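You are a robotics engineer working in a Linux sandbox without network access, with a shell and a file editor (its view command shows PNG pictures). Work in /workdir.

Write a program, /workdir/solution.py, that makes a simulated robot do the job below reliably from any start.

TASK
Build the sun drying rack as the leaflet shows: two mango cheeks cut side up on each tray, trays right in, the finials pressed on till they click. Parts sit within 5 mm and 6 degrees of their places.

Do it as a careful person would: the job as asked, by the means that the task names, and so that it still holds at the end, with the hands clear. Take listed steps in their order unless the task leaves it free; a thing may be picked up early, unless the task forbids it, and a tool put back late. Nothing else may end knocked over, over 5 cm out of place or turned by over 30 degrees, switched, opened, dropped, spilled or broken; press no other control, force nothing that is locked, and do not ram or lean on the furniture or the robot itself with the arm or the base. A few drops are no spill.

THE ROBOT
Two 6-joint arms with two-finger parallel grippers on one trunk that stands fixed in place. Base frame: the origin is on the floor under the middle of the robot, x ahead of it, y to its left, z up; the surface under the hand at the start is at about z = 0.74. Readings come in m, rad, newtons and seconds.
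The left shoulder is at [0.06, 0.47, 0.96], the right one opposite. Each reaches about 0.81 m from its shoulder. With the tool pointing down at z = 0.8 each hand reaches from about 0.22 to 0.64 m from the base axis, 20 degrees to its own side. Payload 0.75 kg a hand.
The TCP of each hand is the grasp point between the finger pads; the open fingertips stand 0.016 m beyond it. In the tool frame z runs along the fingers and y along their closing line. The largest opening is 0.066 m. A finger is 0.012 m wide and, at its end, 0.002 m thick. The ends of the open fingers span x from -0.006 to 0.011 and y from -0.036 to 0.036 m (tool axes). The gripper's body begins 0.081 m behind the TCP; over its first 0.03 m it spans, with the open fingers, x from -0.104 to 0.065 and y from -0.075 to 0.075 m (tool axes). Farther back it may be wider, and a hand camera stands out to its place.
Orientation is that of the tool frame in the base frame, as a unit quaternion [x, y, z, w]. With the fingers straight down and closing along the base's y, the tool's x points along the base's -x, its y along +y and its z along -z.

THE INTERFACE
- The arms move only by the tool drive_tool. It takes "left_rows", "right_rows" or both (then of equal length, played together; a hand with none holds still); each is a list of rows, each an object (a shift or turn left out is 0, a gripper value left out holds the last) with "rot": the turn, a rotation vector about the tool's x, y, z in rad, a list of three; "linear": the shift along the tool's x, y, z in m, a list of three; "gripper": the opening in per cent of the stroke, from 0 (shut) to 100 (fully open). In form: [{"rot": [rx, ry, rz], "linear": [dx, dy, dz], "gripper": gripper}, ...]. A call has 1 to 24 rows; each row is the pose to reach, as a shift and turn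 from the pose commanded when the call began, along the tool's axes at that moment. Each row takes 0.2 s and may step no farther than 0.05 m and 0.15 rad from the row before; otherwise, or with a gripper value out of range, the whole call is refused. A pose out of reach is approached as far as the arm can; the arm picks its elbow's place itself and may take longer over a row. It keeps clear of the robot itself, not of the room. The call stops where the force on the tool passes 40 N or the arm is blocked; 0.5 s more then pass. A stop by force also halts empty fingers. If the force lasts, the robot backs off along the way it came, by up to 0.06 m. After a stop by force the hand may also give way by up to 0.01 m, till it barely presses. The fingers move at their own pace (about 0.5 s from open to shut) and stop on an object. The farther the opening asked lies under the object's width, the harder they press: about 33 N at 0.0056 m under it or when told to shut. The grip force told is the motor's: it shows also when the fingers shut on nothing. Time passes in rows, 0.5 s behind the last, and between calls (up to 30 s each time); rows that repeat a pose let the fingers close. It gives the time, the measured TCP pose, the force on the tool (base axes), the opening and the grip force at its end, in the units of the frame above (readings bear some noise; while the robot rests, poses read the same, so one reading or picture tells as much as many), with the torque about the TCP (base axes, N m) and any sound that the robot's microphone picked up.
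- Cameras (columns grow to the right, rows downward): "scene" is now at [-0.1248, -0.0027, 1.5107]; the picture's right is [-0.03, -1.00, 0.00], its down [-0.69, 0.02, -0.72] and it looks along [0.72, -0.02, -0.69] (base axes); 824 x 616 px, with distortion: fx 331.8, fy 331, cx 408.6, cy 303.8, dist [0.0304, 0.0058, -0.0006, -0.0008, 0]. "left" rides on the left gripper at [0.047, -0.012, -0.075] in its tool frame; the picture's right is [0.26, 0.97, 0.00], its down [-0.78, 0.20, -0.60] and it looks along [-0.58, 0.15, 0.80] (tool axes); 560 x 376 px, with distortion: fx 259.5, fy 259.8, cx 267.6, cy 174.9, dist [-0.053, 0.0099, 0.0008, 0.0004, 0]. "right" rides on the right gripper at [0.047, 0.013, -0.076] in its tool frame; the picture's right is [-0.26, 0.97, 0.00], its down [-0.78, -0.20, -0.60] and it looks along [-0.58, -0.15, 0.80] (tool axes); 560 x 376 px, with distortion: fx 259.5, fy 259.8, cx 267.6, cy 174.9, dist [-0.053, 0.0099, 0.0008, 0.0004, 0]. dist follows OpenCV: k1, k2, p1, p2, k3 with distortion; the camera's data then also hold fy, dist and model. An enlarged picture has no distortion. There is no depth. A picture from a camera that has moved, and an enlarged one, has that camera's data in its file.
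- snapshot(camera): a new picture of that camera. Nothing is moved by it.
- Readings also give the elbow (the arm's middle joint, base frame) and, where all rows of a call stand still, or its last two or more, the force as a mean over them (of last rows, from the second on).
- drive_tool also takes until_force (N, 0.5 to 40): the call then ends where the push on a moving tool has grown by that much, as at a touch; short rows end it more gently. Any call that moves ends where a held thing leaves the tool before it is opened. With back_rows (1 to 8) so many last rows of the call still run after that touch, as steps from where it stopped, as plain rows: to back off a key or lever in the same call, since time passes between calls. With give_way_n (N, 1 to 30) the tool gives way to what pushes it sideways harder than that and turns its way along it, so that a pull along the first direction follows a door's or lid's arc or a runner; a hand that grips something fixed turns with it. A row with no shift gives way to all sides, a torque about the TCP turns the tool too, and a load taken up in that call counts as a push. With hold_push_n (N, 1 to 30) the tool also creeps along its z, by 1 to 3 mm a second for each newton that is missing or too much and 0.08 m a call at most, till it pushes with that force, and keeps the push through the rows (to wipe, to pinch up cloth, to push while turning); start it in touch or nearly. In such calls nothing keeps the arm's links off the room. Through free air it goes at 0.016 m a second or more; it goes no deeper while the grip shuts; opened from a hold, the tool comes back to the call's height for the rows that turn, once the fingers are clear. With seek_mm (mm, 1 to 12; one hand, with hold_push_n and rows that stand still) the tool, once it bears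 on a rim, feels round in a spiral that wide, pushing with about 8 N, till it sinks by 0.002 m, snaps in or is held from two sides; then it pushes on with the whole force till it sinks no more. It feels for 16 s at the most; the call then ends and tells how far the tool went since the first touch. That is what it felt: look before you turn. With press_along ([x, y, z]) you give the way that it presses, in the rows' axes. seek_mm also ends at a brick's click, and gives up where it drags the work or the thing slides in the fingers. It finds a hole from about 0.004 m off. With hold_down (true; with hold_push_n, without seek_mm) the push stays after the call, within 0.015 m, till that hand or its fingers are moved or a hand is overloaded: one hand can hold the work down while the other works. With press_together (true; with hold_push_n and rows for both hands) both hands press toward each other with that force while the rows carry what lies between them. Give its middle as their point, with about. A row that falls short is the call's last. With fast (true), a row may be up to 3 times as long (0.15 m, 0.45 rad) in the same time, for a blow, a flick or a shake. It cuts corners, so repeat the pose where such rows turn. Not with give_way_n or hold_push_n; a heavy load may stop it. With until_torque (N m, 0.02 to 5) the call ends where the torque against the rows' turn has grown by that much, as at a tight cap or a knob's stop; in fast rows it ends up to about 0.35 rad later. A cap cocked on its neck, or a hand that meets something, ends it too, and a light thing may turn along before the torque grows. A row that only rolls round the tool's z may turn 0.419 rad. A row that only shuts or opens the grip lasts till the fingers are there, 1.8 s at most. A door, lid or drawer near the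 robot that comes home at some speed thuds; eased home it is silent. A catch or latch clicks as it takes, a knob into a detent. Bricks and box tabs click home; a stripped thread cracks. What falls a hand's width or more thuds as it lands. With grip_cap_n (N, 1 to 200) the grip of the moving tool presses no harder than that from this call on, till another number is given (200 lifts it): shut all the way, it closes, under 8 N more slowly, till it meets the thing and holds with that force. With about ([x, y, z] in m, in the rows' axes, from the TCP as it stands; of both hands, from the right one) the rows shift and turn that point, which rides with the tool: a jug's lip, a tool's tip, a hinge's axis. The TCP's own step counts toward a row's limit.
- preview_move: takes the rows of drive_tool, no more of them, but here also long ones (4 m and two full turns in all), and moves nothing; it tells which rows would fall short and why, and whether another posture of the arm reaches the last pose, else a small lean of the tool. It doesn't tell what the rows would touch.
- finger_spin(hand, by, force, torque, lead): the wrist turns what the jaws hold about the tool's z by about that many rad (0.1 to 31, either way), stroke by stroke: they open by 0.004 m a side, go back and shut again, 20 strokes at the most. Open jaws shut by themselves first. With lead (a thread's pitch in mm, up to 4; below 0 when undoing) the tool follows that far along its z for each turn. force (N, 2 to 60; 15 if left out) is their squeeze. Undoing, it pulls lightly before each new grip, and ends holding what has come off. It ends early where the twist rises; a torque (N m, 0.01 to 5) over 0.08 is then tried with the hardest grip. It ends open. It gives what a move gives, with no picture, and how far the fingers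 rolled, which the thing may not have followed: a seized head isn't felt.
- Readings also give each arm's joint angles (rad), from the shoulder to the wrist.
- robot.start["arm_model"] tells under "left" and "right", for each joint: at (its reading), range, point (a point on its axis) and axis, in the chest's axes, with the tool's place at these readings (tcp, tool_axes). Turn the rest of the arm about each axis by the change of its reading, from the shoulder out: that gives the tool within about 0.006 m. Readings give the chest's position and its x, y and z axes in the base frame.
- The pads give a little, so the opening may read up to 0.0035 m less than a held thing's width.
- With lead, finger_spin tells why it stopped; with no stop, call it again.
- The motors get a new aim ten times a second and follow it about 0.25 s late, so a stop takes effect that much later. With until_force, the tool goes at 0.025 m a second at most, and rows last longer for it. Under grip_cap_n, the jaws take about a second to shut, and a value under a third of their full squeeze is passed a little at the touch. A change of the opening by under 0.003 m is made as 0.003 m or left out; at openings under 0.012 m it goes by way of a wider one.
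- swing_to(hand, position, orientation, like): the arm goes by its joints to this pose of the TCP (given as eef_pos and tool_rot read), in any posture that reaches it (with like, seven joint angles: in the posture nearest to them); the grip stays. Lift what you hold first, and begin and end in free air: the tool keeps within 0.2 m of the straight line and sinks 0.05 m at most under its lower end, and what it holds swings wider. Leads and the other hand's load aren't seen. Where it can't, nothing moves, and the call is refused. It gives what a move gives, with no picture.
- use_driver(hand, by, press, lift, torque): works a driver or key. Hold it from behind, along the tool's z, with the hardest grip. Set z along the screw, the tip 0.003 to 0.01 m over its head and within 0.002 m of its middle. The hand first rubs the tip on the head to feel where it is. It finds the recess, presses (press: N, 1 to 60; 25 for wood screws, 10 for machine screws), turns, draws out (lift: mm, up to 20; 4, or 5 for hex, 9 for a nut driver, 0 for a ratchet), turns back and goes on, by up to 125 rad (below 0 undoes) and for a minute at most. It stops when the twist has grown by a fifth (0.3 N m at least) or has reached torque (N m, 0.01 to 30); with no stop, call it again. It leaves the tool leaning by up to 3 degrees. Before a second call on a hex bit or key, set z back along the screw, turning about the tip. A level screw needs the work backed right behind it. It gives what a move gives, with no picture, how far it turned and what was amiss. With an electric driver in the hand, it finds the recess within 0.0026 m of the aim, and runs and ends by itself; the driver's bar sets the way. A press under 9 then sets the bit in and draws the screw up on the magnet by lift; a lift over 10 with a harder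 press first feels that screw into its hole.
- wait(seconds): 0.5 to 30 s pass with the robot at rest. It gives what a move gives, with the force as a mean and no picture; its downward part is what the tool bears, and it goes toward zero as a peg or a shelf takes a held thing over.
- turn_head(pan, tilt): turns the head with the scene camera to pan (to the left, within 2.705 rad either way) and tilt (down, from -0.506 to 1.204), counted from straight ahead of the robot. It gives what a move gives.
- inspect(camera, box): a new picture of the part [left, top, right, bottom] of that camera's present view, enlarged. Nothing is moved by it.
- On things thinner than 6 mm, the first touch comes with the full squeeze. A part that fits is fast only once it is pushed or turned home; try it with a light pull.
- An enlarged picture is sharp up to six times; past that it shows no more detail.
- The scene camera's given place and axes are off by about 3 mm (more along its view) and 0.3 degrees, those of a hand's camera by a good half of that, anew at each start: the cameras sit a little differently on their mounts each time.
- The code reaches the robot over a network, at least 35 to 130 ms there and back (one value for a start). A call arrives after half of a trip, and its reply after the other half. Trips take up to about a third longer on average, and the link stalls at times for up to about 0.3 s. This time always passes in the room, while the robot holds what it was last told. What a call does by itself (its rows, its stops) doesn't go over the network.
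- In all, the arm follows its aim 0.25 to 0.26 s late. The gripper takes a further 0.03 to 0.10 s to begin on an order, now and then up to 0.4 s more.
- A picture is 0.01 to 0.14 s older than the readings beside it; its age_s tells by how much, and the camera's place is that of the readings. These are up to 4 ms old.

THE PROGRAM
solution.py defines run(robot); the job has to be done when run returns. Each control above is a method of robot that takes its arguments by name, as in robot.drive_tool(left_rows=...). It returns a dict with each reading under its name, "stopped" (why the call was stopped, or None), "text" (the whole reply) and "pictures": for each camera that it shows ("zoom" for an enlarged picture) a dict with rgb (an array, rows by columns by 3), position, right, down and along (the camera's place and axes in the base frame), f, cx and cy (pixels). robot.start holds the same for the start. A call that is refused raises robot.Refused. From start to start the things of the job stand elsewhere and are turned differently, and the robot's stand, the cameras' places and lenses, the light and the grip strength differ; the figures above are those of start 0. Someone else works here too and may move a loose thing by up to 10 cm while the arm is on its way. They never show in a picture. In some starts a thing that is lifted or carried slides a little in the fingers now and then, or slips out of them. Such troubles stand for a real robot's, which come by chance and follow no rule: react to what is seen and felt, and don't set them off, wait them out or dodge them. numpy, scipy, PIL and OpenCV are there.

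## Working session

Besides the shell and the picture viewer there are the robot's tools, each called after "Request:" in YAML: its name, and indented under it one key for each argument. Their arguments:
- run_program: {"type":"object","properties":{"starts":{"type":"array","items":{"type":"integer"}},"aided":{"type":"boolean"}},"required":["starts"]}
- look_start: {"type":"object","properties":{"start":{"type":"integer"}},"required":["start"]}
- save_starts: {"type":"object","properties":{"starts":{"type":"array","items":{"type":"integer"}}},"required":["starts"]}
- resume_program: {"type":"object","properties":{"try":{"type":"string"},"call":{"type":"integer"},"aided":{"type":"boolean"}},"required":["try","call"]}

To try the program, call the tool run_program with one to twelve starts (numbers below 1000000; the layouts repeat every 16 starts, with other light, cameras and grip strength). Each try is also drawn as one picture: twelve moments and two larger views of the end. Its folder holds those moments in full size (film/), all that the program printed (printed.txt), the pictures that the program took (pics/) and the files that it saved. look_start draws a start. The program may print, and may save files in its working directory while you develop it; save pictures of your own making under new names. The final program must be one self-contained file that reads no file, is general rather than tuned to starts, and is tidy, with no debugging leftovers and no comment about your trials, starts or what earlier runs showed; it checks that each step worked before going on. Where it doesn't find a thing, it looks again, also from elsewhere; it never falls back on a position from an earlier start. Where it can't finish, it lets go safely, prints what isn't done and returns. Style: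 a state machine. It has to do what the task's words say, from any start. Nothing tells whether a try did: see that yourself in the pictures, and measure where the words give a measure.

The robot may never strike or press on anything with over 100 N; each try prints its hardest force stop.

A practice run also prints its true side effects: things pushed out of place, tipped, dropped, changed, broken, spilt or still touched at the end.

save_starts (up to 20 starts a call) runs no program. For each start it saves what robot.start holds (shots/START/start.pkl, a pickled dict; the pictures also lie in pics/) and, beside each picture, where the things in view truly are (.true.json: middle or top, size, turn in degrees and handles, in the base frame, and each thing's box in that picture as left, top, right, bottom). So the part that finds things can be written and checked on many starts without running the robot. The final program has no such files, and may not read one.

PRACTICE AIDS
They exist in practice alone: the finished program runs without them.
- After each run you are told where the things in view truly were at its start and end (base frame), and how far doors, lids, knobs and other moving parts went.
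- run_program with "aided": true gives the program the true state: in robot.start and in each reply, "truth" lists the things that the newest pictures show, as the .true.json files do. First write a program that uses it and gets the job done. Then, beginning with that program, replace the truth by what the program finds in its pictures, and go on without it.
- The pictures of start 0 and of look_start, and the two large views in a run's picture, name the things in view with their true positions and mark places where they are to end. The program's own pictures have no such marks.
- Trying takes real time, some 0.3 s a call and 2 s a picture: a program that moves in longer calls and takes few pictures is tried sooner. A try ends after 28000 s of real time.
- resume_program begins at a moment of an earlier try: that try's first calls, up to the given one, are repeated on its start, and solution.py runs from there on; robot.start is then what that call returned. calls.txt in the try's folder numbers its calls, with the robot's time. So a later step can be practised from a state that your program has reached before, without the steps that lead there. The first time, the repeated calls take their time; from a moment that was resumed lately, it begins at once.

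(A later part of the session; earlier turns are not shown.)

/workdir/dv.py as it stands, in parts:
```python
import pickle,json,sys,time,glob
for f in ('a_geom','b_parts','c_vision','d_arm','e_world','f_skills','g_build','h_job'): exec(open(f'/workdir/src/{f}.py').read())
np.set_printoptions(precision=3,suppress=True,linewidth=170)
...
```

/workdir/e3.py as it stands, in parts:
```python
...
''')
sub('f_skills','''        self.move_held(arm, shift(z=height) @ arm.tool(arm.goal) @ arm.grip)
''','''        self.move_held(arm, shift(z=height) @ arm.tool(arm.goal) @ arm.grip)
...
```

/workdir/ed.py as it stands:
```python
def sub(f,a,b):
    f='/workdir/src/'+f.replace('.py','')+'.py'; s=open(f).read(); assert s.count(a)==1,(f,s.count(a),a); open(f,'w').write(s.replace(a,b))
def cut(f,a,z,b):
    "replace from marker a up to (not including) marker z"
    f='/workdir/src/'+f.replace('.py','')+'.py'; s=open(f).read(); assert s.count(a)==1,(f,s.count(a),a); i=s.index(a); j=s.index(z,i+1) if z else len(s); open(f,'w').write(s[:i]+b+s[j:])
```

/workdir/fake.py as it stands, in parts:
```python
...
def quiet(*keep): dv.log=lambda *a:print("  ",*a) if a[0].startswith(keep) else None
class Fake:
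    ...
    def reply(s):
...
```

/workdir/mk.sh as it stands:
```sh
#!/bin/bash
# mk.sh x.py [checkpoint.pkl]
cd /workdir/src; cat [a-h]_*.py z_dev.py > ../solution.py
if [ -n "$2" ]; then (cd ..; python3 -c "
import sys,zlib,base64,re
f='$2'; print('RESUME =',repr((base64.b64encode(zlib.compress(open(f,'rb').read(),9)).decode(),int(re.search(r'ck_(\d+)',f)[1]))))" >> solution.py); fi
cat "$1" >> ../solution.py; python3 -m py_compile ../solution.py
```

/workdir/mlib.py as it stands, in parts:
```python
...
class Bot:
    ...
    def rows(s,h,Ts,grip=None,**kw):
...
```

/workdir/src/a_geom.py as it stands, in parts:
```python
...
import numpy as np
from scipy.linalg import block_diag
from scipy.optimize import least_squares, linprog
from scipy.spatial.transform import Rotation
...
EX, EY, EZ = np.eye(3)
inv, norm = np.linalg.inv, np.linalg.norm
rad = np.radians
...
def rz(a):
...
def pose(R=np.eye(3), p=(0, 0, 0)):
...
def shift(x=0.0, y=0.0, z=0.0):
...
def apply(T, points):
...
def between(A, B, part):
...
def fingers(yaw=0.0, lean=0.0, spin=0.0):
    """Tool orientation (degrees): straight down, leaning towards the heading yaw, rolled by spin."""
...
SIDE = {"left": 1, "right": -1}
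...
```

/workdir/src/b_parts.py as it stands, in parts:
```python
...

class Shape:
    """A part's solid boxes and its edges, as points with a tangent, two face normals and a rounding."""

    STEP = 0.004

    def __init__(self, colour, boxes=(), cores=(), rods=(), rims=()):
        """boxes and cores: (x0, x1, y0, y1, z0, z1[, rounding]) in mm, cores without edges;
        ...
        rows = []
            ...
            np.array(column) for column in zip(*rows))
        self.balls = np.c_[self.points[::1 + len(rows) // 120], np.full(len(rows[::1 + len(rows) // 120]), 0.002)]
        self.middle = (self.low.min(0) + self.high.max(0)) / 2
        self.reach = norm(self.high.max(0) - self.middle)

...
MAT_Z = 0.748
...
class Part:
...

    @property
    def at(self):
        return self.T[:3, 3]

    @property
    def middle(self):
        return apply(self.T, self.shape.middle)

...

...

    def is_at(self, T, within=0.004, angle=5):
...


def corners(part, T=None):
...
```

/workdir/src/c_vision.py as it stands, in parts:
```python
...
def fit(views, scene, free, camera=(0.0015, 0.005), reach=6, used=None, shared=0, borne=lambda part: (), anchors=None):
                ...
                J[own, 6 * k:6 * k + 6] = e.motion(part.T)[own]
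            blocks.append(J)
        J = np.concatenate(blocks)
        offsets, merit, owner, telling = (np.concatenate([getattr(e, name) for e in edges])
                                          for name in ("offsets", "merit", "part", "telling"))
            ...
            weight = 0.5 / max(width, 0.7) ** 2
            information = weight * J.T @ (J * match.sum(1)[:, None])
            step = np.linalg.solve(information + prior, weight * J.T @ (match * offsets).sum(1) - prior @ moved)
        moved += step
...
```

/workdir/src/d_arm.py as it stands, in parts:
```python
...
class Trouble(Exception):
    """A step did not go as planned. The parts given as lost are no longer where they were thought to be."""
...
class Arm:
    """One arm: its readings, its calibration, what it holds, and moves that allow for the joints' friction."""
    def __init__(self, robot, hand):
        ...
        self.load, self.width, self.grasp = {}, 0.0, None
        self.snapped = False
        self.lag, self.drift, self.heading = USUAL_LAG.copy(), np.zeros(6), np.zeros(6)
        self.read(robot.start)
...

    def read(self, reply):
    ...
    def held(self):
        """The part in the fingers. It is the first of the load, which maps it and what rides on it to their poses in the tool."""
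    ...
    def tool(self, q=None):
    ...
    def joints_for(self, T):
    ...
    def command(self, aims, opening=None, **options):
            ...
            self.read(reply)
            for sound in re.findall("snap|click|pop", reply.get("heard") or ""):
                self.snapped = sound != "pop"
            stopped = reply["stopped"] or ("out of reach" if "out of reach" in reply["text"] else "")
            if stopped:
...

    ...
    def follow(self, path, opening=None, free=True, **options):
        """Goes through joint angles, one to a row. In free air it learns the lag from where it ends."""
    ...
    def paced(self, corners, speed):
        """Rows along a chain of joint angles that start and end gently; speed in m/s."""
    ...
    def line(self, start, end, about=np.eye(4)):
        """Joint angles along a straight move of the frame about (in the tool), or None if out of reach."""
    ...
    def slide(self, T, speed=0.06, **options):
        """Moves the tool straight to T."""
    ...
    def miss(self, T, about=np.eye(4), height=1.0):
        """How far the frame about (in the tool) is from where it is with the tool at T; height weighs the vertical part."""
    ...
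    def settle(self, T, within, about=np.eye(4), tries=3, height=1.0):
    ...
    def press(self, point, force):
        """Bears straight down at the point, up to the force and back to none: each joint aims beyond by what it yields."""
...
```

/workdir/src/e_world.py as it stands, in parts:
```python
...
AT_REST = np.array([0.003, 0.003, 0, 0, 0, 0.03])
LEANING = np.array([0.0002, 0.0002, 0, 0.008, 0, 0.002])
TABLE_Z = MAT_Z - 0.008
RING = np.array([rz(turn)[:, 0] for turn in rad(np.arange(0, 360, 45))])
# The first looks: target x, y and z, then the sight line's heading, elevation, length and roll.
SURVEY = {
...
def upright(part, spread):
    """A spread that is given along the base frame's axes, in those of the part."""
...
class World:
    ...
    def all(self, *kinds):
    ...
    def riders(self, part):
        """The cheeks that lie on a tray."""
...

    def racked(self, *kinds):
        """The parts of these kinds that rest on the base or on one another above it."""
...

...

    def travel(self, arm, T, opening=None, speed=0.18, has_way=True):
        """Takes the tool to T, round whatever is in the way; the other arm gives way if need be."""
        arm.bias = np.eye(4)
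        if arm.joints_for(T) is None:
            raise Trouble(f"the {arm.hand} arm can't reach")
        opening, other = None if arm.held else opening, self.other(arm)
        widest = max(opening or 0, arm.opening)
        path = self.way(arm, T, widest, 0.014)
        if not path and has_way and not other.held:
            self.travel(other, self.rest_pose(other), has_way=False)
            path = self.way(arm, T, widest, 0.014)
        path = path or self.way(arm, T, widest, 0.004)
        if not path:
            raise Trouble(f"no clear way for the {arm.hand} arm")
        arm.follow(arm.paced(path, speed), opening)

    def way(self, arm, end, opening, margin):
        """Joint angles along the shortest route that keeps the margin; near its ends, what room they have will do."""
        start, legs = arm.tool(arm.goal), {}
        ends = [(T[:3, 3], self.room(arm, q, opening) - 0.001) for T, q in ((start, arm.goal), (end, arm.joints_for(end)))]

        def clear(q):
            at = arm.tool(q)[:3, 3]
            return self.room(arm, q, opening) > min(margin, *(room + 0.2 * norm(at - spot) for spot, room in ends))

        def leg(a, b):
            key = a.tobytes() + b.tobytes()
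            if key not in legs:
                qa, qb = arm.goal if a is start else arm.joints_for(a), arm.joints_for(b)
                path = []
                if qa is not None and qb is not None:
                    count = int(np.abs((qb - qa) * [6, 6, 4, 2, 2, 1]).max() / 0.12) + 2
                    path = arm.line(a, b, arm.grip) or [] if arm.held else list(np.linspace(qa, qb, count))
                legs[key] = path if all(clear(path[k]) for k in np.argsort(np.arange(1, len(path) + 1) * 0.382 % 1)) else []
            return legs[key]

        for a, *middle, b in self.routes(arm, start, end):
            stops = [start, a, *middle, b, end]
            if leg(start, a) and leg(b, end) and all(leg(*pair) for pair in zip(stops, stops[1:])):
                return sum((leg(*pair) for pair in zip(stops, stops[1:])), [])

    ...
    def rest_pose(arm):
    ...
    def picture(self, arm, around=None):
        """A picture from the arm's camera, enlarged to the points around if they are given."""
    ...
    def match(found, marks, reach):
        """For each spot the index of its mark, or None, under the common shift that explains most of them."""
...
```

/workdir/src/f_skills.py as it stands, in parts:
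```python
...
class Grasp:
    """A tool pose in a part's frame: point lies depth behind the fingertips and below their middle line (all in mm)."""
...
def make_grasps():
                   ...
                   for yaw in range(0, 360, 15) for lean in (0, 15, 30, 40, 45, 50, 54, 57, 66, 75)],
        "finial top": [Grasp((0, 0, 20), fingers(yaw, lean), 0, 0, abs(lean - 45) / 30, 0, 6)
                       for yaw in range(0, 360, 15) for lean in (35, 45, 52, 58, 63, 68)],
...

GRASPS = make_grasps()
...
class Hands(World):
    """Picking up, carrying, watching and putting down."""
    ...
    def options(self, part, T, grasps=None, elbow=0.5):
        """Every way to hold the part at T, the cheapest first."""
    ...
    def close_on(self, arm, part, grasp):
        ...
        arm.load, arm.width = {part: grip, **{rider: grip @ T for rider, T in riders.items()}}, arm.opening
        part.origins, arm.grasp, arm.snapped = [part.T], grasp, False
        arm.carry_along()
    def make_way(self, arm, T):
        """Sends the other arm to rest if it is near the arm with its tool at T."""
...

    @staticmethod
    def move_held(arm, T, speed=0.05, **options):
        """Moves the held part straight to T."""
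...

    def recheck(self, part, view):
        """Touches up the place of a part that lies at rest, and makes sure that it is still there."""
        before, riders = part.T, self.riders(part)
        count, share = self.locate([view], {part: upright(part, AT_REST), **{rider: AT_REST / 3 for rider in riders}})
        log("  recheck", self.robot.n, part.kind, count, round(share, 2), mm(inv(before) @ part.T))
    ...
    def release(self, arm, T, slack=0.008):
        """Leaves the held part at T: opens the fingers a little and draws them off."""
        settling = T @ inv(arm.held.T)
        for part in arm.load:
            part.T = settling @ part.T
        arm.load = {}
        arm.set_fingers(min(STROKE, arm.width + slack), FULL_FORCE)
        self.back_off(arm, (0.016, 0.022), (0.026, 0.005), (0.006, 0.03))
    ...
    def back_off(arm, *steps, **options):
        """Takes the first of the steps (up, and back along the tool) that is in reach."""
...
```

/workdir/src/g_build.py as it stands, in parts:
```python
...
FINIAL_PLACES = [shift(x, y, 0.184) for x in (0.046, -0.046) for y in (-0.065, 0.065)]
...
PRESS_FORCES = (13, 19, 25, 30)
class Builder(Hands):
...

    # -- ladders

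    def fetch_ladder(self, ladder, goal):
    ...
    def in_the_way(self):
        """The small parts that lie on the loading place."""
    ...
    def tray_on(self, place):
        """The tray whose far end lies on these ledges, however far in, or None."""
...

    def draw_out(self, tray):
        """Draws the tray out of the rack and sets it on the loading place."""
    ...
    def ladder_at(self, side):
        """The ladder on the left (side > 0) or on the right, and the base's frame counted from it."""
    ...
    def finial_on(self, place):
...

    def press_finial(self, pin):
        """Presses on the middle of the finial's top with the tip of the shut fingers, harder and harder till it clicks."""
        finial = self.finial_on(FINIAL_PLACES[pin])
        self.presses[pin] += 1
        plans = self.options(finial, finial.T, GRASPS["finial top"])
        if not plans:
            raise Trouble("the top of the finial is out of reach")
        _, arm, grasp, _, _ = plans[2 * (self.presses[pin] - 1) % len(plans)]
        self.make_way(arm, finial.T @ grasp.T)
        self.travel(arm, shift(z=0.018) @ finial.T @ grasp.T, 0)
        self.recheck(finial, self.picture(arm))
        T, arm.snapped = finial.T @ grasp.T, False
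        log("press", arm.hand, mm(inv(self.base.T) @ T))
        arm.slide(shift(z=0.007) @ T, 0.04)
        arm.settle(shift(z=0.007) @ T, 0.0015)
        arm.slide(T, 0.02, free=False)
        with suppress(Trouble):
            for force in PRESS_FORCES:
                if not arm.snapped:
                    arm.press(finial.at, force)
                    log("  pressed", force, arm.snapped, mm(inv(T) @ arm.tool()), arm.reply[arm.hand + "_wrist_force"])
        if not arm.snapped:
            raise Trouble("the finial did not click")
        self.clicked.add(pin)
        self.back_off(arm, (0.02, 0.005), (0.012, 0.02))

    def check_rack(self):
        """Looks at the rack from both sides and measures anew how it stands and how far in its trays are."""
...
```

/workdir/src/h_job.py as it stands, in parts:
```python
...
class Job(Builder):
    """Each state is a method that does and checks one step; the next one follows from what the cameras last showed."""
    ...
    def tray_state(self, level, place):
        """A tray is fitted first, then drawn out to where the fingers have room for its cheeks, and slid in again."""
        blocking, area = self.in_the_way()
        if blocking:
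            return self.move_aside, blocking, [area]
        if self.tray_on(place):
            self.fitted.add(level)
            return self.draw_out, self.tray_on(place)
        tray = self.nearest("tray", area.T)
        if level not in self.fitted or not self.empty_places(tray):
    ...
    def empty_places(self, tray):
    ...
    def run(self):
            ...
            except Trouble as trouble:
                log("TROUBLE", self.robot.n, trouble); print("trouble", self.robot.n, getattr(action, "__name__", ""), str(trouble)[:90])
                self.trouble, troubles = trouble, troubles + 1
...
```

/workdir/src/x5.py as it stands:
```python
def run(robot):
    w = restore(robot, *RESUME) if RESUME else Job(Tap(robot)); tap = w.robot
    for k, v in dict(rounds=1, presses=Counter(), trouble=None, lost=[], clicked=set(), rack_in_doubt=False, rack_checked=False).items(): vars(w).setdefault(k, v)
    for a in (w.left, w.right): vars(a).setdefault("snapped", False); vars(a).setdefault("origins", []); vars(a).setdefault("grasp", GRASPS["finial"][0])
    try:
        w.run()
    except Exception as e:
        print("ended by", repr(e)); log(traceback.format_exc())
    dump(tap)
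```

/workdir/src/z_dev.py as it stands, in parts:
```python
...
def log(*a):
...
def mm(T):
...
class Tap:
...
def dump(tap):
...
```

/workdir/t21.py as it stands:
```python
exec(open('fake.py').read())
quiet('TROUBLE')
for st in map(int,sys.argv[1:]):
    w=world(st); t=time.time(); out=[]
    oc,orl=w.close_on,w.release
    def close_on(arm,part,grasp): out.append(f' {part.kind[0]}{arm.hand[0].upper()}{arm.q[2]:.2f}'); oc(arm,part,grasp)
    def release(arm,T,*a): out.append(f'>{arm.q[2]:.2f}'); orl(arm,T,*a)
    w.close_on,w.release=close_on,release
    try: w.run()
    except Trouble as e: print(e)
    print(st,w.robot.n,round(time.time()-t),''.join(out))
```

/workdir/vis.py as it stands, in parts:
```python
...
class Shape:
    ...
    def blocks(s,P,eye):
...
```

```bash
cd /workdir
cat > e4.py <<'E'
from ed import *
# sparse fit
sub('a_geom','from scipy.linalg import block_diag\n','from scipy import sparse\nfrom scipy.linalg import block_diag\n')
sub('c_vision','''            blocks.append(J)
        J = np.concatenate(blocks)
''','''            blocks.append(sparse.csr_matrix(J))
        J = sparse.vstack(blocks).tocsr()
''')
sub('c_vision','''            information = weight * J.T @ (J * match.sum(1)[:, None])
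            step = np.linalg.solve(information + prior, weight * J.T @ (match * offsets).sum(1) - prior @ moved)''','''            information = weight * (J.T @ J.multiply(match.sum(1)[:, None])).toarray()
            step = np.linalg.solve(information + prior, weight * (J.T @ (match * offsets).sum(1)) - prior @ moved)''')
# evenly spread balls
sub('b_parts','''        self.balls = np.c_[self.points[::1 + len(rows) // 120], np.full(len(rows[::1 + len(rows) // 120]), 0.002)]
''','''        self.balls = np.c_[spread_out(self.points, min(120, len(rows))), np.full(min(120, len(rows)), 0.002)]
''')
sub('b_parts','''class Shape:''','''def spread_out(points, count):
    """So many of the points, as far from one another as may be."""
    chosen, gaps = [], norm(points - points.mean(0), axis=1) + 1
    for _ in range(count):
        chosen.append(points[gaps.argmax()])
        gaps = np.minimum(gaps, norm(points - chosen[-1], axis=1))
    return np.array(chosen)


class Shape:''')
cut('e_world','    def travel(self','    @staticmethod\n    def rest_pose','''    def travel(self, arm, T, opening=None, speed=0.18, has_way=True):
        """Takes the tool to T, round whatever is in the way and slowly where it is tight; the other arm gives way if need be."""
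        arm.bias = np.eye(4)
        if arm.joints_for(T) is None:
            raise Trouble(f"the {arm.hand} arm can't reach")
        opening, other = None if arm.held else opening, self.other(arm)
        widest, found = max(opening or 0, arm.opening), None
        if has_way and not other.held and other.miss(self.rest_pose(other)) > 0.03:
            found = self.way(arm, T, widest, MARGINS[:1])
            if not found:
                self.travel(other, self.rest_pose(other), has_way=False)
        found = found or self.way(arm, T, widest, MARGINS)
        if not found:
            raise Trouble(f"no clear way for the {arm.hand} arm")
        path, margin = found
        log("  way", arm.hand, margin) if margin < MARGINS[0] else None
        arm.follow(arm.paced(path, min(speed, 9 * margin)), opening)

    def way(self, arm, end, opening, margins):
        """Joint angles along the shortest route that keeps the widest possible of the margins, and that margin; or None.

        Near the route's ends, what room they have will do."""
        start, legs, rooms = arm.tool(arm.goal), {}, {}
        ends = [(T[:3, 3], self.room(arm, q, opening) - 0.001) for T, q in ((start, arm.goal), (end, arm.joints_for(end)))]

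        def room(q):
            if q.tobytes() not in rooms:
                here, at = self.room(arm, q, opening), arm.tool(q)[:3, 3]
                rooms[q.tobytes()] = 1 if here > min(least + 0.2 * norm(at - spot) for spot, least in ends) else here
            return rooms[q.tobytes()]

        def leg(a, b):
            key = a.tobytes() + b.tobytes()
            if key not in legs:
                qa, qb, legs[key] = arm.goal if a is start else arm.joints_for(a), arm.joints_for(b), []
                if qa is not None and qb is not None:
                    count = int(np.abs((qb - qa) * [6, 6, 4, 2, 2, 1]).max() / 0.12) + 2
                    legs[key] = arm.line(a, b, arm.grip) or [] if arm.held else list(np.linspace(qa, qb, count))
            return legs[key]

        def clear(path, margin):
            return path and all(room(path[k]) > margin for k in np.argsort(np.arange(1, len(path) + 1) * 0.382 % 1))

        routes = [list(zip([start, *route], [*route, end])) for route in self.routes(arm, start, end)]
        for margin in margins:
            for route in routes:
                if all(clear(leg(*pair), margin) for pair in (route[-1], *route[:-1])):
                    return sum((leg(*pair) for pair in route), []), margin

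    def routes(self, arm, start, end):
        """The points that ways from start to end may pass, the shorter ways first: above the two, drawn back, or round a corner."""
        home = -rz(rad(30) * -SIDE[arm.hand])[:, 0]
        offsets = [shift(*(up * EZ + back * way)) for up in (0, 0.025, 0.06, 0.12, 0.2)
                   for back, way in ((0, EX), (0.02, -EX), (0.05, -EX), (0.11, -EX), (0.03, home), (0.11, home))]
        found = [[a @ start, b @ end] for a in offsets for b in offsets]
        near, far = sorted((start[:3, 3], end[:3, 3]), key=lambda point: point[0])
        corner = pose(between(start, end, 0.5)[:3, :3], (near[0], far[1], max(near[2], far[2])))
        found += [[shift(z=min(a[2, 3], 0.06)) @ start, a @ corner, a @ end] for a in offsets]
        found += [[a @ start, a @ corner, shift(z=min(a[2, 3], 0.06)) @ end] for a in offsets]
        found += [[shift(z=up) @ start, self.rest_pose(arm), shift(z=up) @ end] for up in (0, 0.04, 0.1) if not arm.held]
        return sorted(found, key=lambda route: norm(np.diff([T[:3, 3] for T in (start, *route, end)], axis=0), axis=1).sum()
                      + 0.01 * norm(route[0] - start) + 0.01 * norm(route[-1] - end))

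''')
sub('e_world','''TABLE_Z = MAT_Z - 0.008
''','''TABLE_Z = MAT_Z - 0.008
MARGINS = (0.02, 0.014, 0.009, 0.004)
''')
# sounds
sub('d_arm','''        self.snapped = False
''','''        self.sound = ""
''')
sub('d_arm','''            for sound in re.findall("snap|click|pop", reply.get("heard") or ""):
                self.snapped = sound != "pop"
''','''            self.sound = [self.sound, *re.findall("snap|click|pop", reply.get("heard") or "")][-1]
''')
sub('d_arm','''    @property
    def grip(self):''','''    @property
    def snapped(self):
        """Whether the last sound was that of a finial going home."""
        return self.sound in ("snap", "click")

    @property
    def grip(self):''')
sub('f_skills','part.origins, arm.grasp, arm.snapped = [part.T], grasp, False','part.origins, arm.grasp, arm.sound = [part.T], grasp, ""')
cut('g_build','    def press_finial','    def check_rack','''    def press_finial(self, pin):
        """Presses on the middle of the finial's top with the tip of the shut fingers, harder and harder till it clicks."""
        place = FINIAL_PLACES[pin]
        finial, (ladder, frame) = self.finial_on(place), self.ladder_at(place[1, 3])
        finial.T = ladder.T @ frame @ place @ shift(z=0.0013)
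        self.presses[pin] += 1
        arm, grasp = self.point_at(finial, GRASPS["finial top"], shift(z=0.018), 2 * (self.presses[pin] - 1))
        T, arm.sound = finial.T @ grasp.T, ""
        log("press", arm.hand, mm(inv(self.base.T) @ T))
        with suppress(Trouble):
            for force in PRESS_FORCES:
                for _ in range(3):
                    if not arm.sound and arm.miss(T) > 0.0022:
                        arm.slide(shift(z=0.006) @ T, 0.04)
                        arm.settle(shift(z=0.006) @ T, 0.0012)
                        arm.slide(T, 0.02, free=False)
                        log("  touch", mm(inv(T) @ arm.tool()))
                if not arm.sound:
                    arm.press(finial.at, force)
                    log("  pressed", force, arm.snapped, mm(inv(T) @ arm.tool()), arm.reply[arm.hand + "_wrist_force"])
        if not arm.snapped:
            raise Trouble("the finial did not click")
        self.clicked.add(pin)
        self.back_off(arm, (0.02, 0.005), (0.012, 0.02))

''')
sub('g_build','''    # -- ladders
''','''    def point_at(self, part, touches, offset, choice=0):
        """Brings the shut fingers of one hand near the part, for one of the touches. Returns the arm and the touch."""
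        plans = self.options(part, part.T, touches)
        if not plans:
            raise Trouble(f"the {part.kind} is out of the fingertips' reach")
        _, arm, touch, _, _ = plans[choice % len(plans)]
        self.make_way(arm, part.T @ touch.T)
        self.travel(arm, part.T @ offset @ touch.T, 0)
        self.recheck(part, self.picture(arm), 0.25)
        return arm, touch

    # -- ladders
''')
sub('f_skills','''    def recheck(self, part, view):''','''    def recheck(self, part, view, doubt=1.0):''')
sub('f_skills','''{part: upright(part, AT_REST), ''','''{part: upright(part, doubt * AT_REST), ''')
sub('g_build','''    def draw_out(self, tray):''','''    def push_in(self, tray, place):
        """Pushes on the knob of a tray that stands out a little, with the tip of the shut fingers."""
        arm, touch = self.point_at(tray, GRASPS["tray front"], shift(x=-0.018))
        arm.settle(tray.T @ shift(x=-0.008) @ touch.T, 0.0015)
        points = np.r_[corners(tray), corners(self.base)]
        for beyond in (0.0005, 0.002, 0.004):
            arm.slide(self.base.T @ place @ shift(x=beyond) @ touch.T, 0.02, free=False)
            reached = apply(inv(self.base.T @ place) @ arm.tool() @ inv(touch.T), 0 * EX)[0]
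            log("  pushed", beyond, reached)
            if reached > -0.001:
                break
        arm.slide(self.base.T @ place @ shift(x=-0.02) @ touch.T, 0.04, free=False)
        self.put_right(tray, self.base.T @ place)

    def draw_out(self, tray):''')
sub('g_build','''        points = np.r_[corners(tray), corners(self.base)]
        for beyond''','''        for beyond''')
sub('g_build','''        self.put_right(tray, self.base.T @ place)
''','''        self.shift_with_riders(tray, self.base.T @ place)
        self.check_rack()
        if not tray.is_at(self.base.T @ place):
            raise Trouble("the tray does not go right in")
''')
sub('f_skills','''        settling = T @ inv(arm.held.T)
        for part in arm.load:
            part.T = settling @ part.T
        arm.load = {}
''','''        self.shift_with_riders(arm.held, T)
        arm.load = {}
''')
sub('e_world','''    def racked(self''','''    def shift_with_riders(self, part, T):
        """Notes that the part has come to lie at T."""
        motion = T @ inv(part.T)
        for member in (part, *self.riders(part)):
            member.T = motion @ member.T

    def racked(self''')
sub('f_skills','''        "finial top":''','''        "tray front": [Grasp((-69.5, 0, 9), fingers(yaw, lean), 0, 0, abs(lean - 60) / 30 + abs(yaw) / 40, 0, -5)
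                       for yaw in range(-30, 31, 15) for lean in range(45, 81, 5)],
        "finial top":''')
sub('h_job','''        blocking, area = self.in_the_way()
        if blocking:
            return self.move_aside, blocking, [area]
        if self.tray_on(place):
            self.fitted.add(level)
            return self.draw_out, self.tray_on(place)
''','''        (blocking, area), tray = self.in_the_way(), self.tray_on(place)
        if tray and tray.is_at(self.base.T @ place, 0.03) and not self.empty_places(tray):
            return self.push_in, tray, place
        if blocking:
            return self.move_aside, blocking, [area]
        if tray:
            self.fitted.add(level)
            return self.draw_out, tray
''')
sub('x5','vars(a).setdefault("snapped", False)','vars(a).setdefault("sound", "")')
E
python3 e4.py && python3 - <<'E'
import re
s=open('/workdir/t21.py').read()
s=s.replace("quiet('TROUBLE')","quiet('TROUBLE','  way')")
open('/workdir/t21.py','w').write(s)
E
./mk.sh x5.py && (python3 t21.py 3 > /tmp/o3 & python3 t21.py 5 > /tmp/o5; wait; cat /tmp/o3 /tmp/o5)
```

```text
     way left 0.014
     way right 0.014
The rack is built.
3 372 26  lR1.94>1.21 lR1.23 lR1.38>0.93 cR1.83>1.90 fL0.93>1.21 tL1.41>0.92 tR1.70>1.25 tR1.25>1.70 cR1.90>1.48 cR1.83>1.22 tR1.70>1.25 tL2.43>0.92 tR1.70>1.21 tR1.21>1.70 cR2.32>1.48 cR2.08>1.22 tR1.70>1.21 tL2.25>0.71 tR1.14>1.70 cR2.44>1.54 cR2.13>1.22 tR1.70>1.14 rR1.58>0.88 fR1.13>1.04 fL2.25>0.90 fR0.82>1.25 fR1.05>1.05
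The rack is built.
5 423 43  lR1.65>0.93 lR0.88 lR1.34>0.91 fL0.85>1.12 tL1.32>0.87 tR1.43>1.50 tR1.55>0.91 tR0.92>1.55 cR1.72>1.03 cR1.51>0.88 tR1.55>0.91 tL2.33>0.84 tR1.11>1.50 tR1.55>0.87 tR0.87>1.55 cR1.63>1.03 cR1.91>0.88 tR1.55>0.87 tL1.76>0.84 tR1.11>1.50 tR1.59>0.92 tR0.92>1.59 cR2.13>1.11 cR1.72>0.90 tR1.59>0.92 rR0.87>1.68 rR2.21>0.89 fR1.20>0.90 fL2.17>0.85 fL0.98>0.76 fR0.90>1.35 fL1.90>0.91
```

```bash
cd /workdir && (python3 t21.py 0 1 2 4 6 7 8 > /tmp/o3 & python3 t21.py 9 10 11 12 13 14 15 > /tmp/o5; wait; cat /tmp/o3 /tmp/o5 | cut -c1-24 | tr '\n' ' ' | sed 's/The rack is built./OK/g; s/  */ /g')
cat > src/x10.py <<'E'
# ---- fault injection: the fingers let go by chance early in a carry
CHANCE = dict(cheek=0.25, finial=0.3, tray=0.15, roof=0.4, ladder=0.0)
_close, _command = Hands.close_on, Arm.command
def close_on(self, arm, part, grasp):
    _close(self, arm, part, grasp)
    arm.fuse = RNG.uniform(0.02, 0.14) if RNG.random() < CHANCE[part.kind] else None
def command(self, aims, opening=None, **options):
    if self.held and getattr(self, "fuse", None):
        last = self.aim
        for k, aim in enumerate(aims):
            self.fuse -= norm(aim[:3, 3] - last[:3, 3]); last = aim
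            if self.fuse <= 0:
                self.fuse = None
                if k: _command(self, aims[:k])
                fallen, self.load = list(self.load), {}
                log("INJECT", self.robot.n, fallen[0].kind, len(fallen), mm(fallen[0].T))
                _command(self, aims[k:k + 2], self.width + 0.007)
                _command(self, [self.aim], 0.0)
                raise Trouble(f"the {fallen[0].kind} slipped (injected)", *fallen)
    return _command(self, aims, opening, **options)
Hands.close_on, Arm.command = close_on, command
MOST_STEPS = 200
def run(robot):
    global RNG
    RNG = np.random.default_rng(int(robot.start["pictures"]["left"]["rgb"].sum()))
    w = Job(Tap(robot)); tap = w.robot
    try:
        w.run()
    except Exception as e:
        print("ended by", repr(e)); log(traceback.format_exc())
    dump(tap)
E
sed -i 's/; print("trouble", self.robot.n, getattr(action, "__name__", ""), str(trouble)\[:90\])//' src/h_job.py; ./mk.sh x10.py
```

```text
OK 0 373 26 lR1.78>0.88 lR way right 0.009 way right 0.014 OK 1 340 23 lR1.80>0.89 lR OK 2 337 22 lR1.78>0.88 lR way left 0.014 way right 0.014 OK 4 361 23 lR1.94>1.21 lR OK 6 338 22 lR1.78>0.88 lR OK 7 339 24 lR1.78>0.88 lR OK 8 340 25 lR1.78>0.88 lR OK 9 336 23 lR1.78>0.88 lR OK 10 371 21 lR1.77>1.00 l OK 11 355 24 lR1.78>0.88 l OK 12 342 25 lR1.78>0.88 l way left 0.014 way right 0.014 OK 13 383 25 lR1.94>1.21 l way right 0.014 OK 14 350 23 lR1.94>1.21 l way left 0.014 way right 0.014 OK 15 363 25 lR1.94>1.21 l 
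```

Request:
run_program:
  starts: [48,49,51,53,54,58,60,61]
  aided: true

```text
start 48: the program ran to its end; ended at 1610 s after 1018 calls; force stops 0; side effects: none; picture: runs/031_start48/film.png
truly, at the start (base frame, m): ladder side middle [0.575, -0.157, 0.842], turned -90.0 degrees; ladder side middle [0.575, -0.222, 0.842], turned -90.0 degrees; cane tray middle [0.573, 0.168, 0.757], turned -90.0 degrees; mango cheek middle [0.372, -0.182, 0.759], turned 0.0 degrees; mango cheek middle [0.421, -0.086, 0.759], turned 69.0 degrees; cane tray middle [0.573, 0.333, 0.757], turned -90.0 degrees; mango cheek middle [0.351, -0.283, 0.759], turned -42.0 degrees; mango cheek middle [0.456, -0.256, 0.759], turned -53.0 degrees; cane tray middle [0.411, 0.333, 0.757], turned -90.0 degrees; mango cheek middle [0.383, -0.388, 0.759], turned 6.0 degrees; mango cheek middle [0.477, -0.393, 0.759], turned 175.0 degrees; net roof middle [0.593, -0.348, 0.763], turned 97.0 degrees; red finial middle [0.375, 0.208, 0.758], turned -90.0 degrees; red finial middle [0.422, 0.209, 0.758], turned -168.0 degrees; red finial middle [0.356, 0.054, 0.758], turned -101.0 degrees; red finial middle [0.457, 0.035, 0.758], turned -112.0 degrees
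truly, at the end (base frame, m): ladder side middle [0.571, 0.043, 0.85], turned -90.0 degrees; ladder side middle [0.571, -0.077, 0.85], turned 90.0 degrees; cane tray middle [0.553, -0.016, 0.795], turned -90.0 degrees; cane tray middle [0.553, -0.018, 0.887], turned -90.0 degrees; mango cheek middle [0.57, -0.043, 0.847], turned 90.0 degrees; cane tray middle [0.553, -0.017, 0.841], turned -90.0 degrees; mango cheek middle [0.57, -0.045, 0.893], turned 91.0 degrees; mango cheek middle [0.57, 0.009, 0.893], turned -89.0 degrees; net roof middle [0.571, -0.018, 0.937], turned 90.0 degrees; red finial middle [0.617, 0.048, 0.942], turned -103.0 degrees; red finial middle [0.525, 0.048, 0.942], turned -174.0 degrees; red finial middle [0.617, -0.082, 0.942], turned -100.0 degrees; red finial middle [0.525, -0.082, 0.942], turned -130.0 degrees
The rack is built.

start 49: the program ran to its end; ended at 549 s after 313 calls; force stops 0; side effects: none; picture: runs/031_start49/film.png
truly, at the start (base frame, m): ladder side middle [0.525, -0.157, 0.842], turned -90.0 degrees; ladder side middle [0.525, -0.222, 0.842], turned -90.0 degrees; cane tray middle [0.522, 0.168, 0.757], turned -90.0 degrees; mango cheek middle [0.322, -0.182, 0.759], turned 0.0 degrees; mango cheek middle [0.398, -0.073, 0.759], turned -43.0 degrees; cane tray middle [0.522, 0.333, 0.757], turned -90.0 degrees; mango cheek middle [0.322, -0.287, 0.759], turned 5.0 degrees; mango cheek middle [0.397, -0.287, 0.759], turned 0.0 degrees; cane tray middle [0.36, 0.333, 0.757], turned -90.0 degrees; mango cheek middle [0.322, -0.392, 0.759], turned 10.0 degrees; mango cheek middle [0.397, -0.392, 0.759], turned 5.0 degrees; net roof middle [0.559, -0.328, 0.763], turned 9.0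 degrees; red finial middle [0.325, 0.208, 0.758], turned -90.0 degrees; red finial middle [0.385, 0.208, 0.758], turned -90.0 degrees; red finial middle [0.31, 0.17, 0.758], turned 127.0 degrees; red finial middle [0.367, 0.076, 0.758], turned -106.0 degrees
truly, at the end (base frame, m): ladder side middle [0.487, -0.208, 0.836], turned -87.0 degrees; ladder side middle [0.525, -0.242, 0.841], turned -90.0 degrees; cane tray middle [0.522, 0.168, 0.757], turned -90.0 degrees; mango cheek middle [0.322, -0.182, 0.759], turned 0.0 degrees; mango cheek middle [0.398, -0.073, 0.759], turned -43.0 degrees; cane tray middle [0.522, 0.333, 0.757], turned -90.0 degrees; mango cheek middle [0.322, -0.287, 0.759], turned 5.0 degrees; mango cheek middle [0.397, -0.287, 0.759], turned 0.0 degrees; cane tray middle [0.36, 0.333, 0.757], turned -90.0 degrees; mango cheek middle [0.322, -0.392, 0.759], turned 10.0 degrees; mango cheek middle [0.397, -0.392, 0.759], turned 5.0 degrees; net roof middle [0.559, -0.328, 0.763], turned 9.0 degrees; red finial middle [0.325, 0.208, 0.758], turned -90.0 degrees; red finial middle [0.385, 0.208, 0.758], turned -90.0 degrees; red finial middle [0.31, 0.17, 0.758], turned 127.0 degrees; red finial middle [0.367, 0.076, 0.758], turned -106.0 degrees
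Not done: a ladder, a ladder, tray 1 with its cheeks, tray 2 with its cheeks, tray 3 with its cheeks, the roof, a finial, a finial, a finial, a finial

start 51: the program ran to its end; ended at 793 s after 514 calls; force stops 0; side effects: none; picture: runs/031_start51/film.png
truly, at the start (base frame, m): ladder side middle [0.525, -0.207, 0.842], turned -90.0 degrees; ladder side middle [0.525, -0.272, 0.842], turned -90.0 degrees; cane tray middle [0.523, 0.118, 0.757], turned -90.0 degrees; mango cheek middle [0.313, -0.145, 0.759], turned 142.0 degrees; mango cheek middle [0.397, -0.232, 0.759], turned -5.0 degrees; cane tray middle [0.523, 0.283, 0.757], turned -90.0 degrees; mango cheek middle [0.322, -0.337, 0.759], turned 5.0 degrees; mango cheek middle [0.402, -0.368, 0.759], turned 39.0 degrees; cane tray middle [0.361, 0.283, 0.757], turned -90.0 degrees; mango cheek middle [0.322, -0.442, 0.759], turned 10.0 degrees; mango cheek middle [0.404, -0.466, 0.759], turned -9.0 degrees; net roof middle [0.525, -0.409, 0.763], turned -90.0 degrees; red finial middle [0.294, 0.138, 0.758], turned -64.0 degrees; red finial middle [0.385, 0.158, 0.758], turned -90.0 degrees; red finial middle [0.366, -0.006, 0.758], turned -99.0 degrees; red finial middle [0.409, 0.041, 0.758], turned 80.0 degrees
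truly, at the end (base frame, m): ladder side middle [0.506, -0.031, 0.85], turned -82.0 degrees; ladder side middle [0.547, -0.2, 0.846], turned 164.0 degrees; cane tray middle [0.375, -0.351, 0.779], turned -52.0 degrees; mango cheek middle [0.336, -0.186, 0.759], turned 134.0 degrees; mango cheek middle [0.396, -0.229, 0.759], turned -1.0 degrees; cane tray middle [0.523, 0.283, 0.757], turned -90.0 degrees; mango cheek middle [0.32, -0.347, 0.759], turned 7.0 degrees; mango cheek middle [0.402, -0.371, 0.759], turned 42.0 degrees; cane tray middle [0.361, 0.283, 0.757], turned -90.0 degrees; mango cheek middle [0.322, -0.442, 0.759], turned 10.0 degrees; mango cheek middle [0.404, -0.466, 0.759], turned -9.0 degrees; net roof middle [0.525, -0.409, 0.763], turned -90.0 degrees; red finial middle [0.294, 0.138, 0.758], turned -64.0 degrees; red finial middle [0.385, 0.158, 0.758], turned -90.0 degrees; red finial middle [0.361, 0.036, 0.758], turned -99.0 degrees; red finial middle [0.409, 0.041, 0.758], turned 80.0 degrees
Not done: a ladder, a ladder, tray 1 with its cheeks, tray 2 with its cheeks, tray 3 with its cheeks, the roof, a finial, a finial, a finial, a finial

start 53: the program ran to its end; ended at 1419 s after 945 calls; force stops 0; side effects: rack finial3 is still touched; picture: runs/031_start53/film.png
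truly, at the start (base frame, m): ladder side middle [0.625, -0.207, 0.842], turned -90.0 degrees; ladder side middle [0.625, -0.272, 0.842], turned -90.0 degrees; cane tray middle [0.622, 0.118, 0.757], turned -90.0 degrees; mango cheek middle [0.391, -0.181, 0.759], turned 55.0 degrees; mango cheek middle [0.497, -0.232, 0.759], turned -5.0 degrees; cane tray middle [0.622, 0.283, 0.757], turned -90.0 degrees; mango cheek middle [0.422, -0.337, 0.759], turned 5.0 degrees; mango cheek middle [0.497, -0.337, 0.759], turned 0.0 degrees; cane tray middle [0.46, 0.283, 0.757], turned -90.0 degrees; mango cheek middle [0.411, -0.435, 0.759], turned -25.0 degrees; net roof middle [0.662, -0.411, 0.763], turned -157.0 degrees; red finial middle [0.411, 0.166, 0.758], turned -117.0 degrees; red finial middle [0.485, 0.158, 0.758], turned -90.0 degrees; red finial middle [0.447, -0.009, 0.758], turned -87.0 degrees; red finial middle [0.514, 0.065, 0.758], turned -87.0 degrees; rack work board middle [0.54, -0.067, 0.752], turned -90.0 degrees
truly, at the end (base frame, m): ladder side middle [0.621, -0.007, 0.851], turned -90.0 degrees; ladder side middle [0.621, -0.127, 0.85], turned 90.0 degrees; cane tray middle [0.604, -0.067, 0.795], turned -90.0 degrees; mango cheek middle [0.617, -0.039, 0.801], turned -89.0 degrees; cane tray middle [0.604, -0.067, 0.887], turned -90.0 degrees; mango cheek middle [0.619, -0.037, 0.847], turned 91.0 degrees; cane tray middle [0.603, -0.067, 0.841], turned -90.0 degrees; mango cheek middle [0.622, -0.093, 0.893], turned 91.0 degrees; mango cheek middle [0.62, -0.041, 0.893], turned 91.0 degrees; net roof middle [0.621, -0.067, 0.937], turned -90.0 degrees; red finial middle [0.667, -0.003, 0.942], turned -135.0 degrees; red finial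 middle [0.667, -0.131, 0.942], turned -91.0 degrees; red finial middle [0.568, -0.135, 1.161], turned 146.0 degrees; rack plinth middle [0.62, -0.067, 0.76], turned -90.0 degrees; rack work board middle [0.54, -0.067, 0.752], turned -90.0 degrees
Not done: a finial, a finial

start 54: the program ran to its end; ended at 745 s after 468 calls; force stops 0; side effects: rack tray0 on the floor; picture: runs/031_start54/film.png
truly, at the start (base frame, m): ladder side middle [0.575, -0.157, 0.842], turned -90.0 degrees; ladder side middle [0.575, -0.222, 0.842], turned -90.0 degrees; cane tray middle [0.572, 0.168, 0.757], turned -90.0 degrees; mango cheek middle [0.373, -0.15, 0.759], turned 90.0 degrees; mango cheek middle [0.447, -0.182, 0.759], turned -5.0 degrees; cane tray middle [0.572, 0.333, 0.757], turned -90.0 degrees; mango cheek middle [0.359, -0.321, 0.759], turned -95.0 degrees; mango cheek middle [0.447, -0.287, 0.759], turned 0.0 degrees; cane tray middle [0.398, 0.327, 0.757], turned -16.0 degrees; mango cheek middle [0.366, -0.405, 0.759], turned 119.0 degrees; mango cheek middle [0.447, -0.392, 0.759], turned 5.0 degrees; net roof middle [0.603, -0.34, 0.763], turned -149.0 degrees; red finial middle [0.349, 0.215, 0.758], turned -46.0 degrees; red finial middle [0.422, 0.205, 0.758], turned 5.0 degrees; red finial middle [0.363, 0.086, 0.758], turned -24.0 degrees; red finial middle [0.427, 0.035, 0.758], turned -40.0 degrees
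truly, at the end (base frame, m): ladder side middle [0.563, 0.009, 0.85], turned -82.0 degrees; ladder side middle [0.608, -0.137, 0.854], turned 149.0 degrees; cane tray middle [0.003, -0.334, 0.009], turned 172.0 degrees; mango cheek middle [0.373, -0.15, 0.759], turned 90.0 degrees; mango cheek middle [0.447, -0.182, 0.759], turned -5.0 degrees; cane tray middle [0.572, 0.333, 0.757], turned -90.0 degrees; mango cheek middle [0.319, -0.313, 0.756], turned -88.0 degrees; mango cheek middle [0.447, -0.287, 0.759], turned 0.0 degrees; cane tray middle [0.398, 0.327, 0.757], turned -16.0 degrees; mango cheek middle [0.368, -0.406, 0.759], turned 127.0 degrees; mango cheek middle [0.447, -0.393, 0.759], turned 3.0 degrees; net roof middle [0.603, -0.34, 0.763], turned -149.0 degrees; red finial middle [0.349, 0.215, 0.758], turned -46.0 degrees; red finial middle [0.363, 0.086, 0.758], turned -24.0 degrees; red finial middle [0.443, 0.076, 0.758], turned -32.0 degrees
Not done: a ladder, a ladder, tray 1 with its cheeks, tray 2 with its cheeks, tray 3 with its cheeks, the roof, a finial, a finial, a finial, a finial

start 58: the program ran to its end; ended at 1671 s after 1098 calls; force stops 0; side effects: none; picture: runs/031_start58/film.png
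truly, at the start (base frame, m): ladder side middle [0.575, -0.207, 0.842], turned -90.0 degrees; ladder side middle [0.575, -0.272, 0.842], turned -90.0 degrees; cane tray middle [0.573, 0.118, 0.757], turned -90.0 degrees; mango cheek middle [0.386, -0.132, 0.759], turned -37.0 degrees; mango cheek middle [0.452, -0.24, 0.759], turned 129.0 degrees; cane tray middle [0.573, 0.283, 0.757], turned -90.0 degrees; mango cheek middle [0.372, -0.337, 0.759], turned 5.0 degrees; mango cheek middle [0.447, -0.337, 0.759], turned 0.0 degrees; cane tray middle [0.411, 0.283, 0.757], turned -90.0 degrees; mango cheek middle [0.372, -0.442, 0.759], turned 10.0 degrees; mango cheek middle [0.447, -0.442, 0.759], turned 5.0 degrees; net roof middle [0.585, -0.417, 0.763], turned 44.0 degrees; red finial middle [0.391, 0.154, 0.758], turned 37.0 degrees; red finial middle [0.433, 0.181, 0.758], turned 96.0 degrees; red finial middle [0.375, 0.098, 0.758], turned -90.0 degrees; red finial middle [0.407, 0.039, 0.758], turned -84.0 degrees
truly, at the end (base frame, m): ladder side middle [0.571, -0.007, 0.85], turned -90.0 degrees; ladder side middle [0.57, -0.127, 0.85], turned 90.0 degrees; cane tray middle [0.553, -0.067, 0.795], turned -90.0 degrees; cane tray middle [0.553, -0.067, 0.887], turned -90.0 degrees; mango cheek middle [0.571, -0.094, 0.847], turned 91.0 degrees; cane tray middle [0.553, -0.067, 0.841], turned -90.0 degrees; mango cheek middle [0.569, -0.039, 0.893], turned 90.0 degrees; mango cheek middle [0.568, -0.096, 0.893], turned 91.0 degrees; net roof middle [0.57, -0.067, 0.937], turned 90.0 degrees; red finial middle [0.617, -0.002, 0.942], turned -14.0 degrees; red finial middle [0.525, -0.002, 0.942], turned 96.0 degrees; red finial middle [0.524, -0.132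, 0.942], turned -88.0 degrees; red finial middle [0.616, -0.132, 0.942], turned -81.0 degrees; rack work board middle [0.49, -0.067, 0.752], turned -90.0 degrees; rack plinth middle [0.57, -0.067, 0.76], turned -90.0 degrees
The rack is built.

start 60: the program ran to its end; ended at 587 s after 332 calls; force stops 0; side effects: none; picture: runs/031_start60/film.png
truly, at the start (base frame, m): ladder side middle [0.575, -0.157, 0.842], turned -90.0 degrees; ladder side middle [0.575, -0.222, 0.842], turned -90.0 degrees; cane tray middle [0.572, 0.168, 0.757], turned -90.0 degrees; mango cheek middle [0.419, -0.067, 0.759], turned -78.0 degrees; mango cheek middle [0.438, -0.16, 0.759], turned -63.0 degrees; cane tray middle [0.572, 0.333, 0.757], turned -90.0 degrees; mango cheek middle [0.372, -0.287, 0.759], turned 5.0 degrees; mango cheek middle [0.447, -0.287, 0.759], turned 0.0 degrees; cane tray middle [0.41, 0.333, 0.757], turned -90.0 degrees; mango cheek middle [0.372, -0.392, 0.759], turned 10.0 degrees; mango cheek middle [0.447, -0.392, 0.759], turned 5.0 degrees; net roof middle [0.575, -0.359, 0.763], turned -90.0 degrees; red finial middle [0.375, 0.208, 0.758], turned -90.0 degrees; red finial middle [0.455, 0.237, 0.758], turned -58.0 degrees; red finial middle [0.381, 0.083, 0.758], turned 162.0 degrees; red finial middle [0.462, 0.123, 0.758], turned 39.0 degrees
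truly, at the end (base frame, m): ladder side middle [0.571, 0.043, 0.85], turned -90.0 degrees; ladder side middle [0.571, -0.077, 0.85], turned 90.0 degrees; cane tray middle [0.553, -0.016, 0.795], turned -90.0 degrees; mango cheek middle [0.57, -0.043, 0.801], turned -91.0 degrees; mango cheek middle [0.57, 0.012, 0.801], turned -89.0 degrees; cane tray middle [0.572, 0.333, 0.757], turned -90.0 degrees; mango cheek middle [0.372, -0.287, 0.759], turned 5.0 degrees; mango cheek middle [0.447, -0.287, 0.759], turned 0.0 degrees; cane tray middle [0.41, 0.333, 0.757], turned -90.0 degrees; mango cheek middle [0.372, -0.392, 0.759], turned 10.0 degrees; mango cheek middle [0.447, -0.392, 0.759], turned 5.0 degrees; net roof middle [0.575, -0.359, 0.763], turned -90.0 degrees; red finial middle [0.375, 0.208, 0.758], turned -90.0 degrees; red finial middle [0.455, 0.237, 0.758], turned -58.0 degrees; red finial middle [0.381, 0.083, 0.758], turned 162.0 degrees; red finial middle [0.462, 0.123, 0.758], turned 39.0 degrees
Not done: tray 2 with its cheeks, tray 3 with its cheeks, the roof, a finial, a finial, a finial, a finial

start 61: the program ran to its end; ended at 1172 s after 667 calls; force stops 0; side effects: none; picture: runs/031_start61/film.png
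truly, at the start (base frame, m): ladder side middle [0.525, -0.207, 0.842], turned -90.0 degrees; ladder side middle [0.525, -0.272, 0.842], turned -90.0 degrees; cane tray middle [0.523, 0.118, 0.757], turned -90.0 degrees; mango cheek middle [0.328, -0.162, 0.759], turned -173.0 degrees; mango cheek middle [0.414, -0.187, 0.759], turned -178.0 degrees; cane tray middle [0.56, 0.281, 0.757], turned 16.0 degrees; mango cheek middle [0.322, -0.337, 0.759], turned 5.0 degrees; mango cheek middle [0.397, -0.337, 0.759], turned 0.0 degrees; cane tray middle [0.361, 0.283, 0.757], turned -90.0 degrees; mango cheek middle [0.322, -0.442, 0.759], turned 10.0 degrees; mango cheek middle [0.409, -0.442, 0.759], turned -162.0 degrees; net roof middle [0.584, -0.391, 0.763], turned 104.0 degrees; red finial middle [0.331, 0.174, 0.758], turned 176.0 degrees; red finial middle [0.371, 0.144, 0.758], turned 149.0 degrees; red finial middle [0.311, 0.071, 0.758], turned 97.0 degrees; red finial middle [0.418, -0.002, 0.758], turned -43.0 degrees
truly, at the end (base frame, m): ladder side middle [0.52, -0.007, 0.85], turned -90.0 degrees; ladder side middle [0.521, -0.127, 0.85], turned 90.0 degrees; cane tray middle [0.503, -0.066, 0.795], turned -90.0 degrees; cane tray middle [0.426, 0.124, 0.757], turned -89.0 degrees; mango cheek middle [0.52, -0.04, 0.847], turned 90.0 degrees; mango cheek middle [0.52, -0.092, 0.847], turned 90.0 degrees; cane tray middle [0.503, -0.066, 0.841], turned -90.0 degrees; mango cheek middle [0.322, -0.442, 0.759], turned 10.0 degrees; mango cheek middle [0.409, -0.442, 0.759], turned -162.0 degrees; net roof middle [0.584, -0.391, 0.763], turned 104.0 degrees; red finial middle [0.331, 0.174, 0.758], turned 176.0 degrees; red finial middle [0.37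, 0.145, 0.758], turned 148.0 degrees; red finial middle [0.311, 0.071, 0.758], turned 97.0 degrees; red finial middle [0.423, 0.019, 0.758], turned -73.0 degrees; rack work board middle [0.44, -0.067, 0.752], turned -90.0 degrees; rack plinth middle [0.52, -0.067, 0.76], turned -90.0 degrees
Not done: tray 3 with its cheeks, the roof, a finial, a finial, a finial, a finial
```

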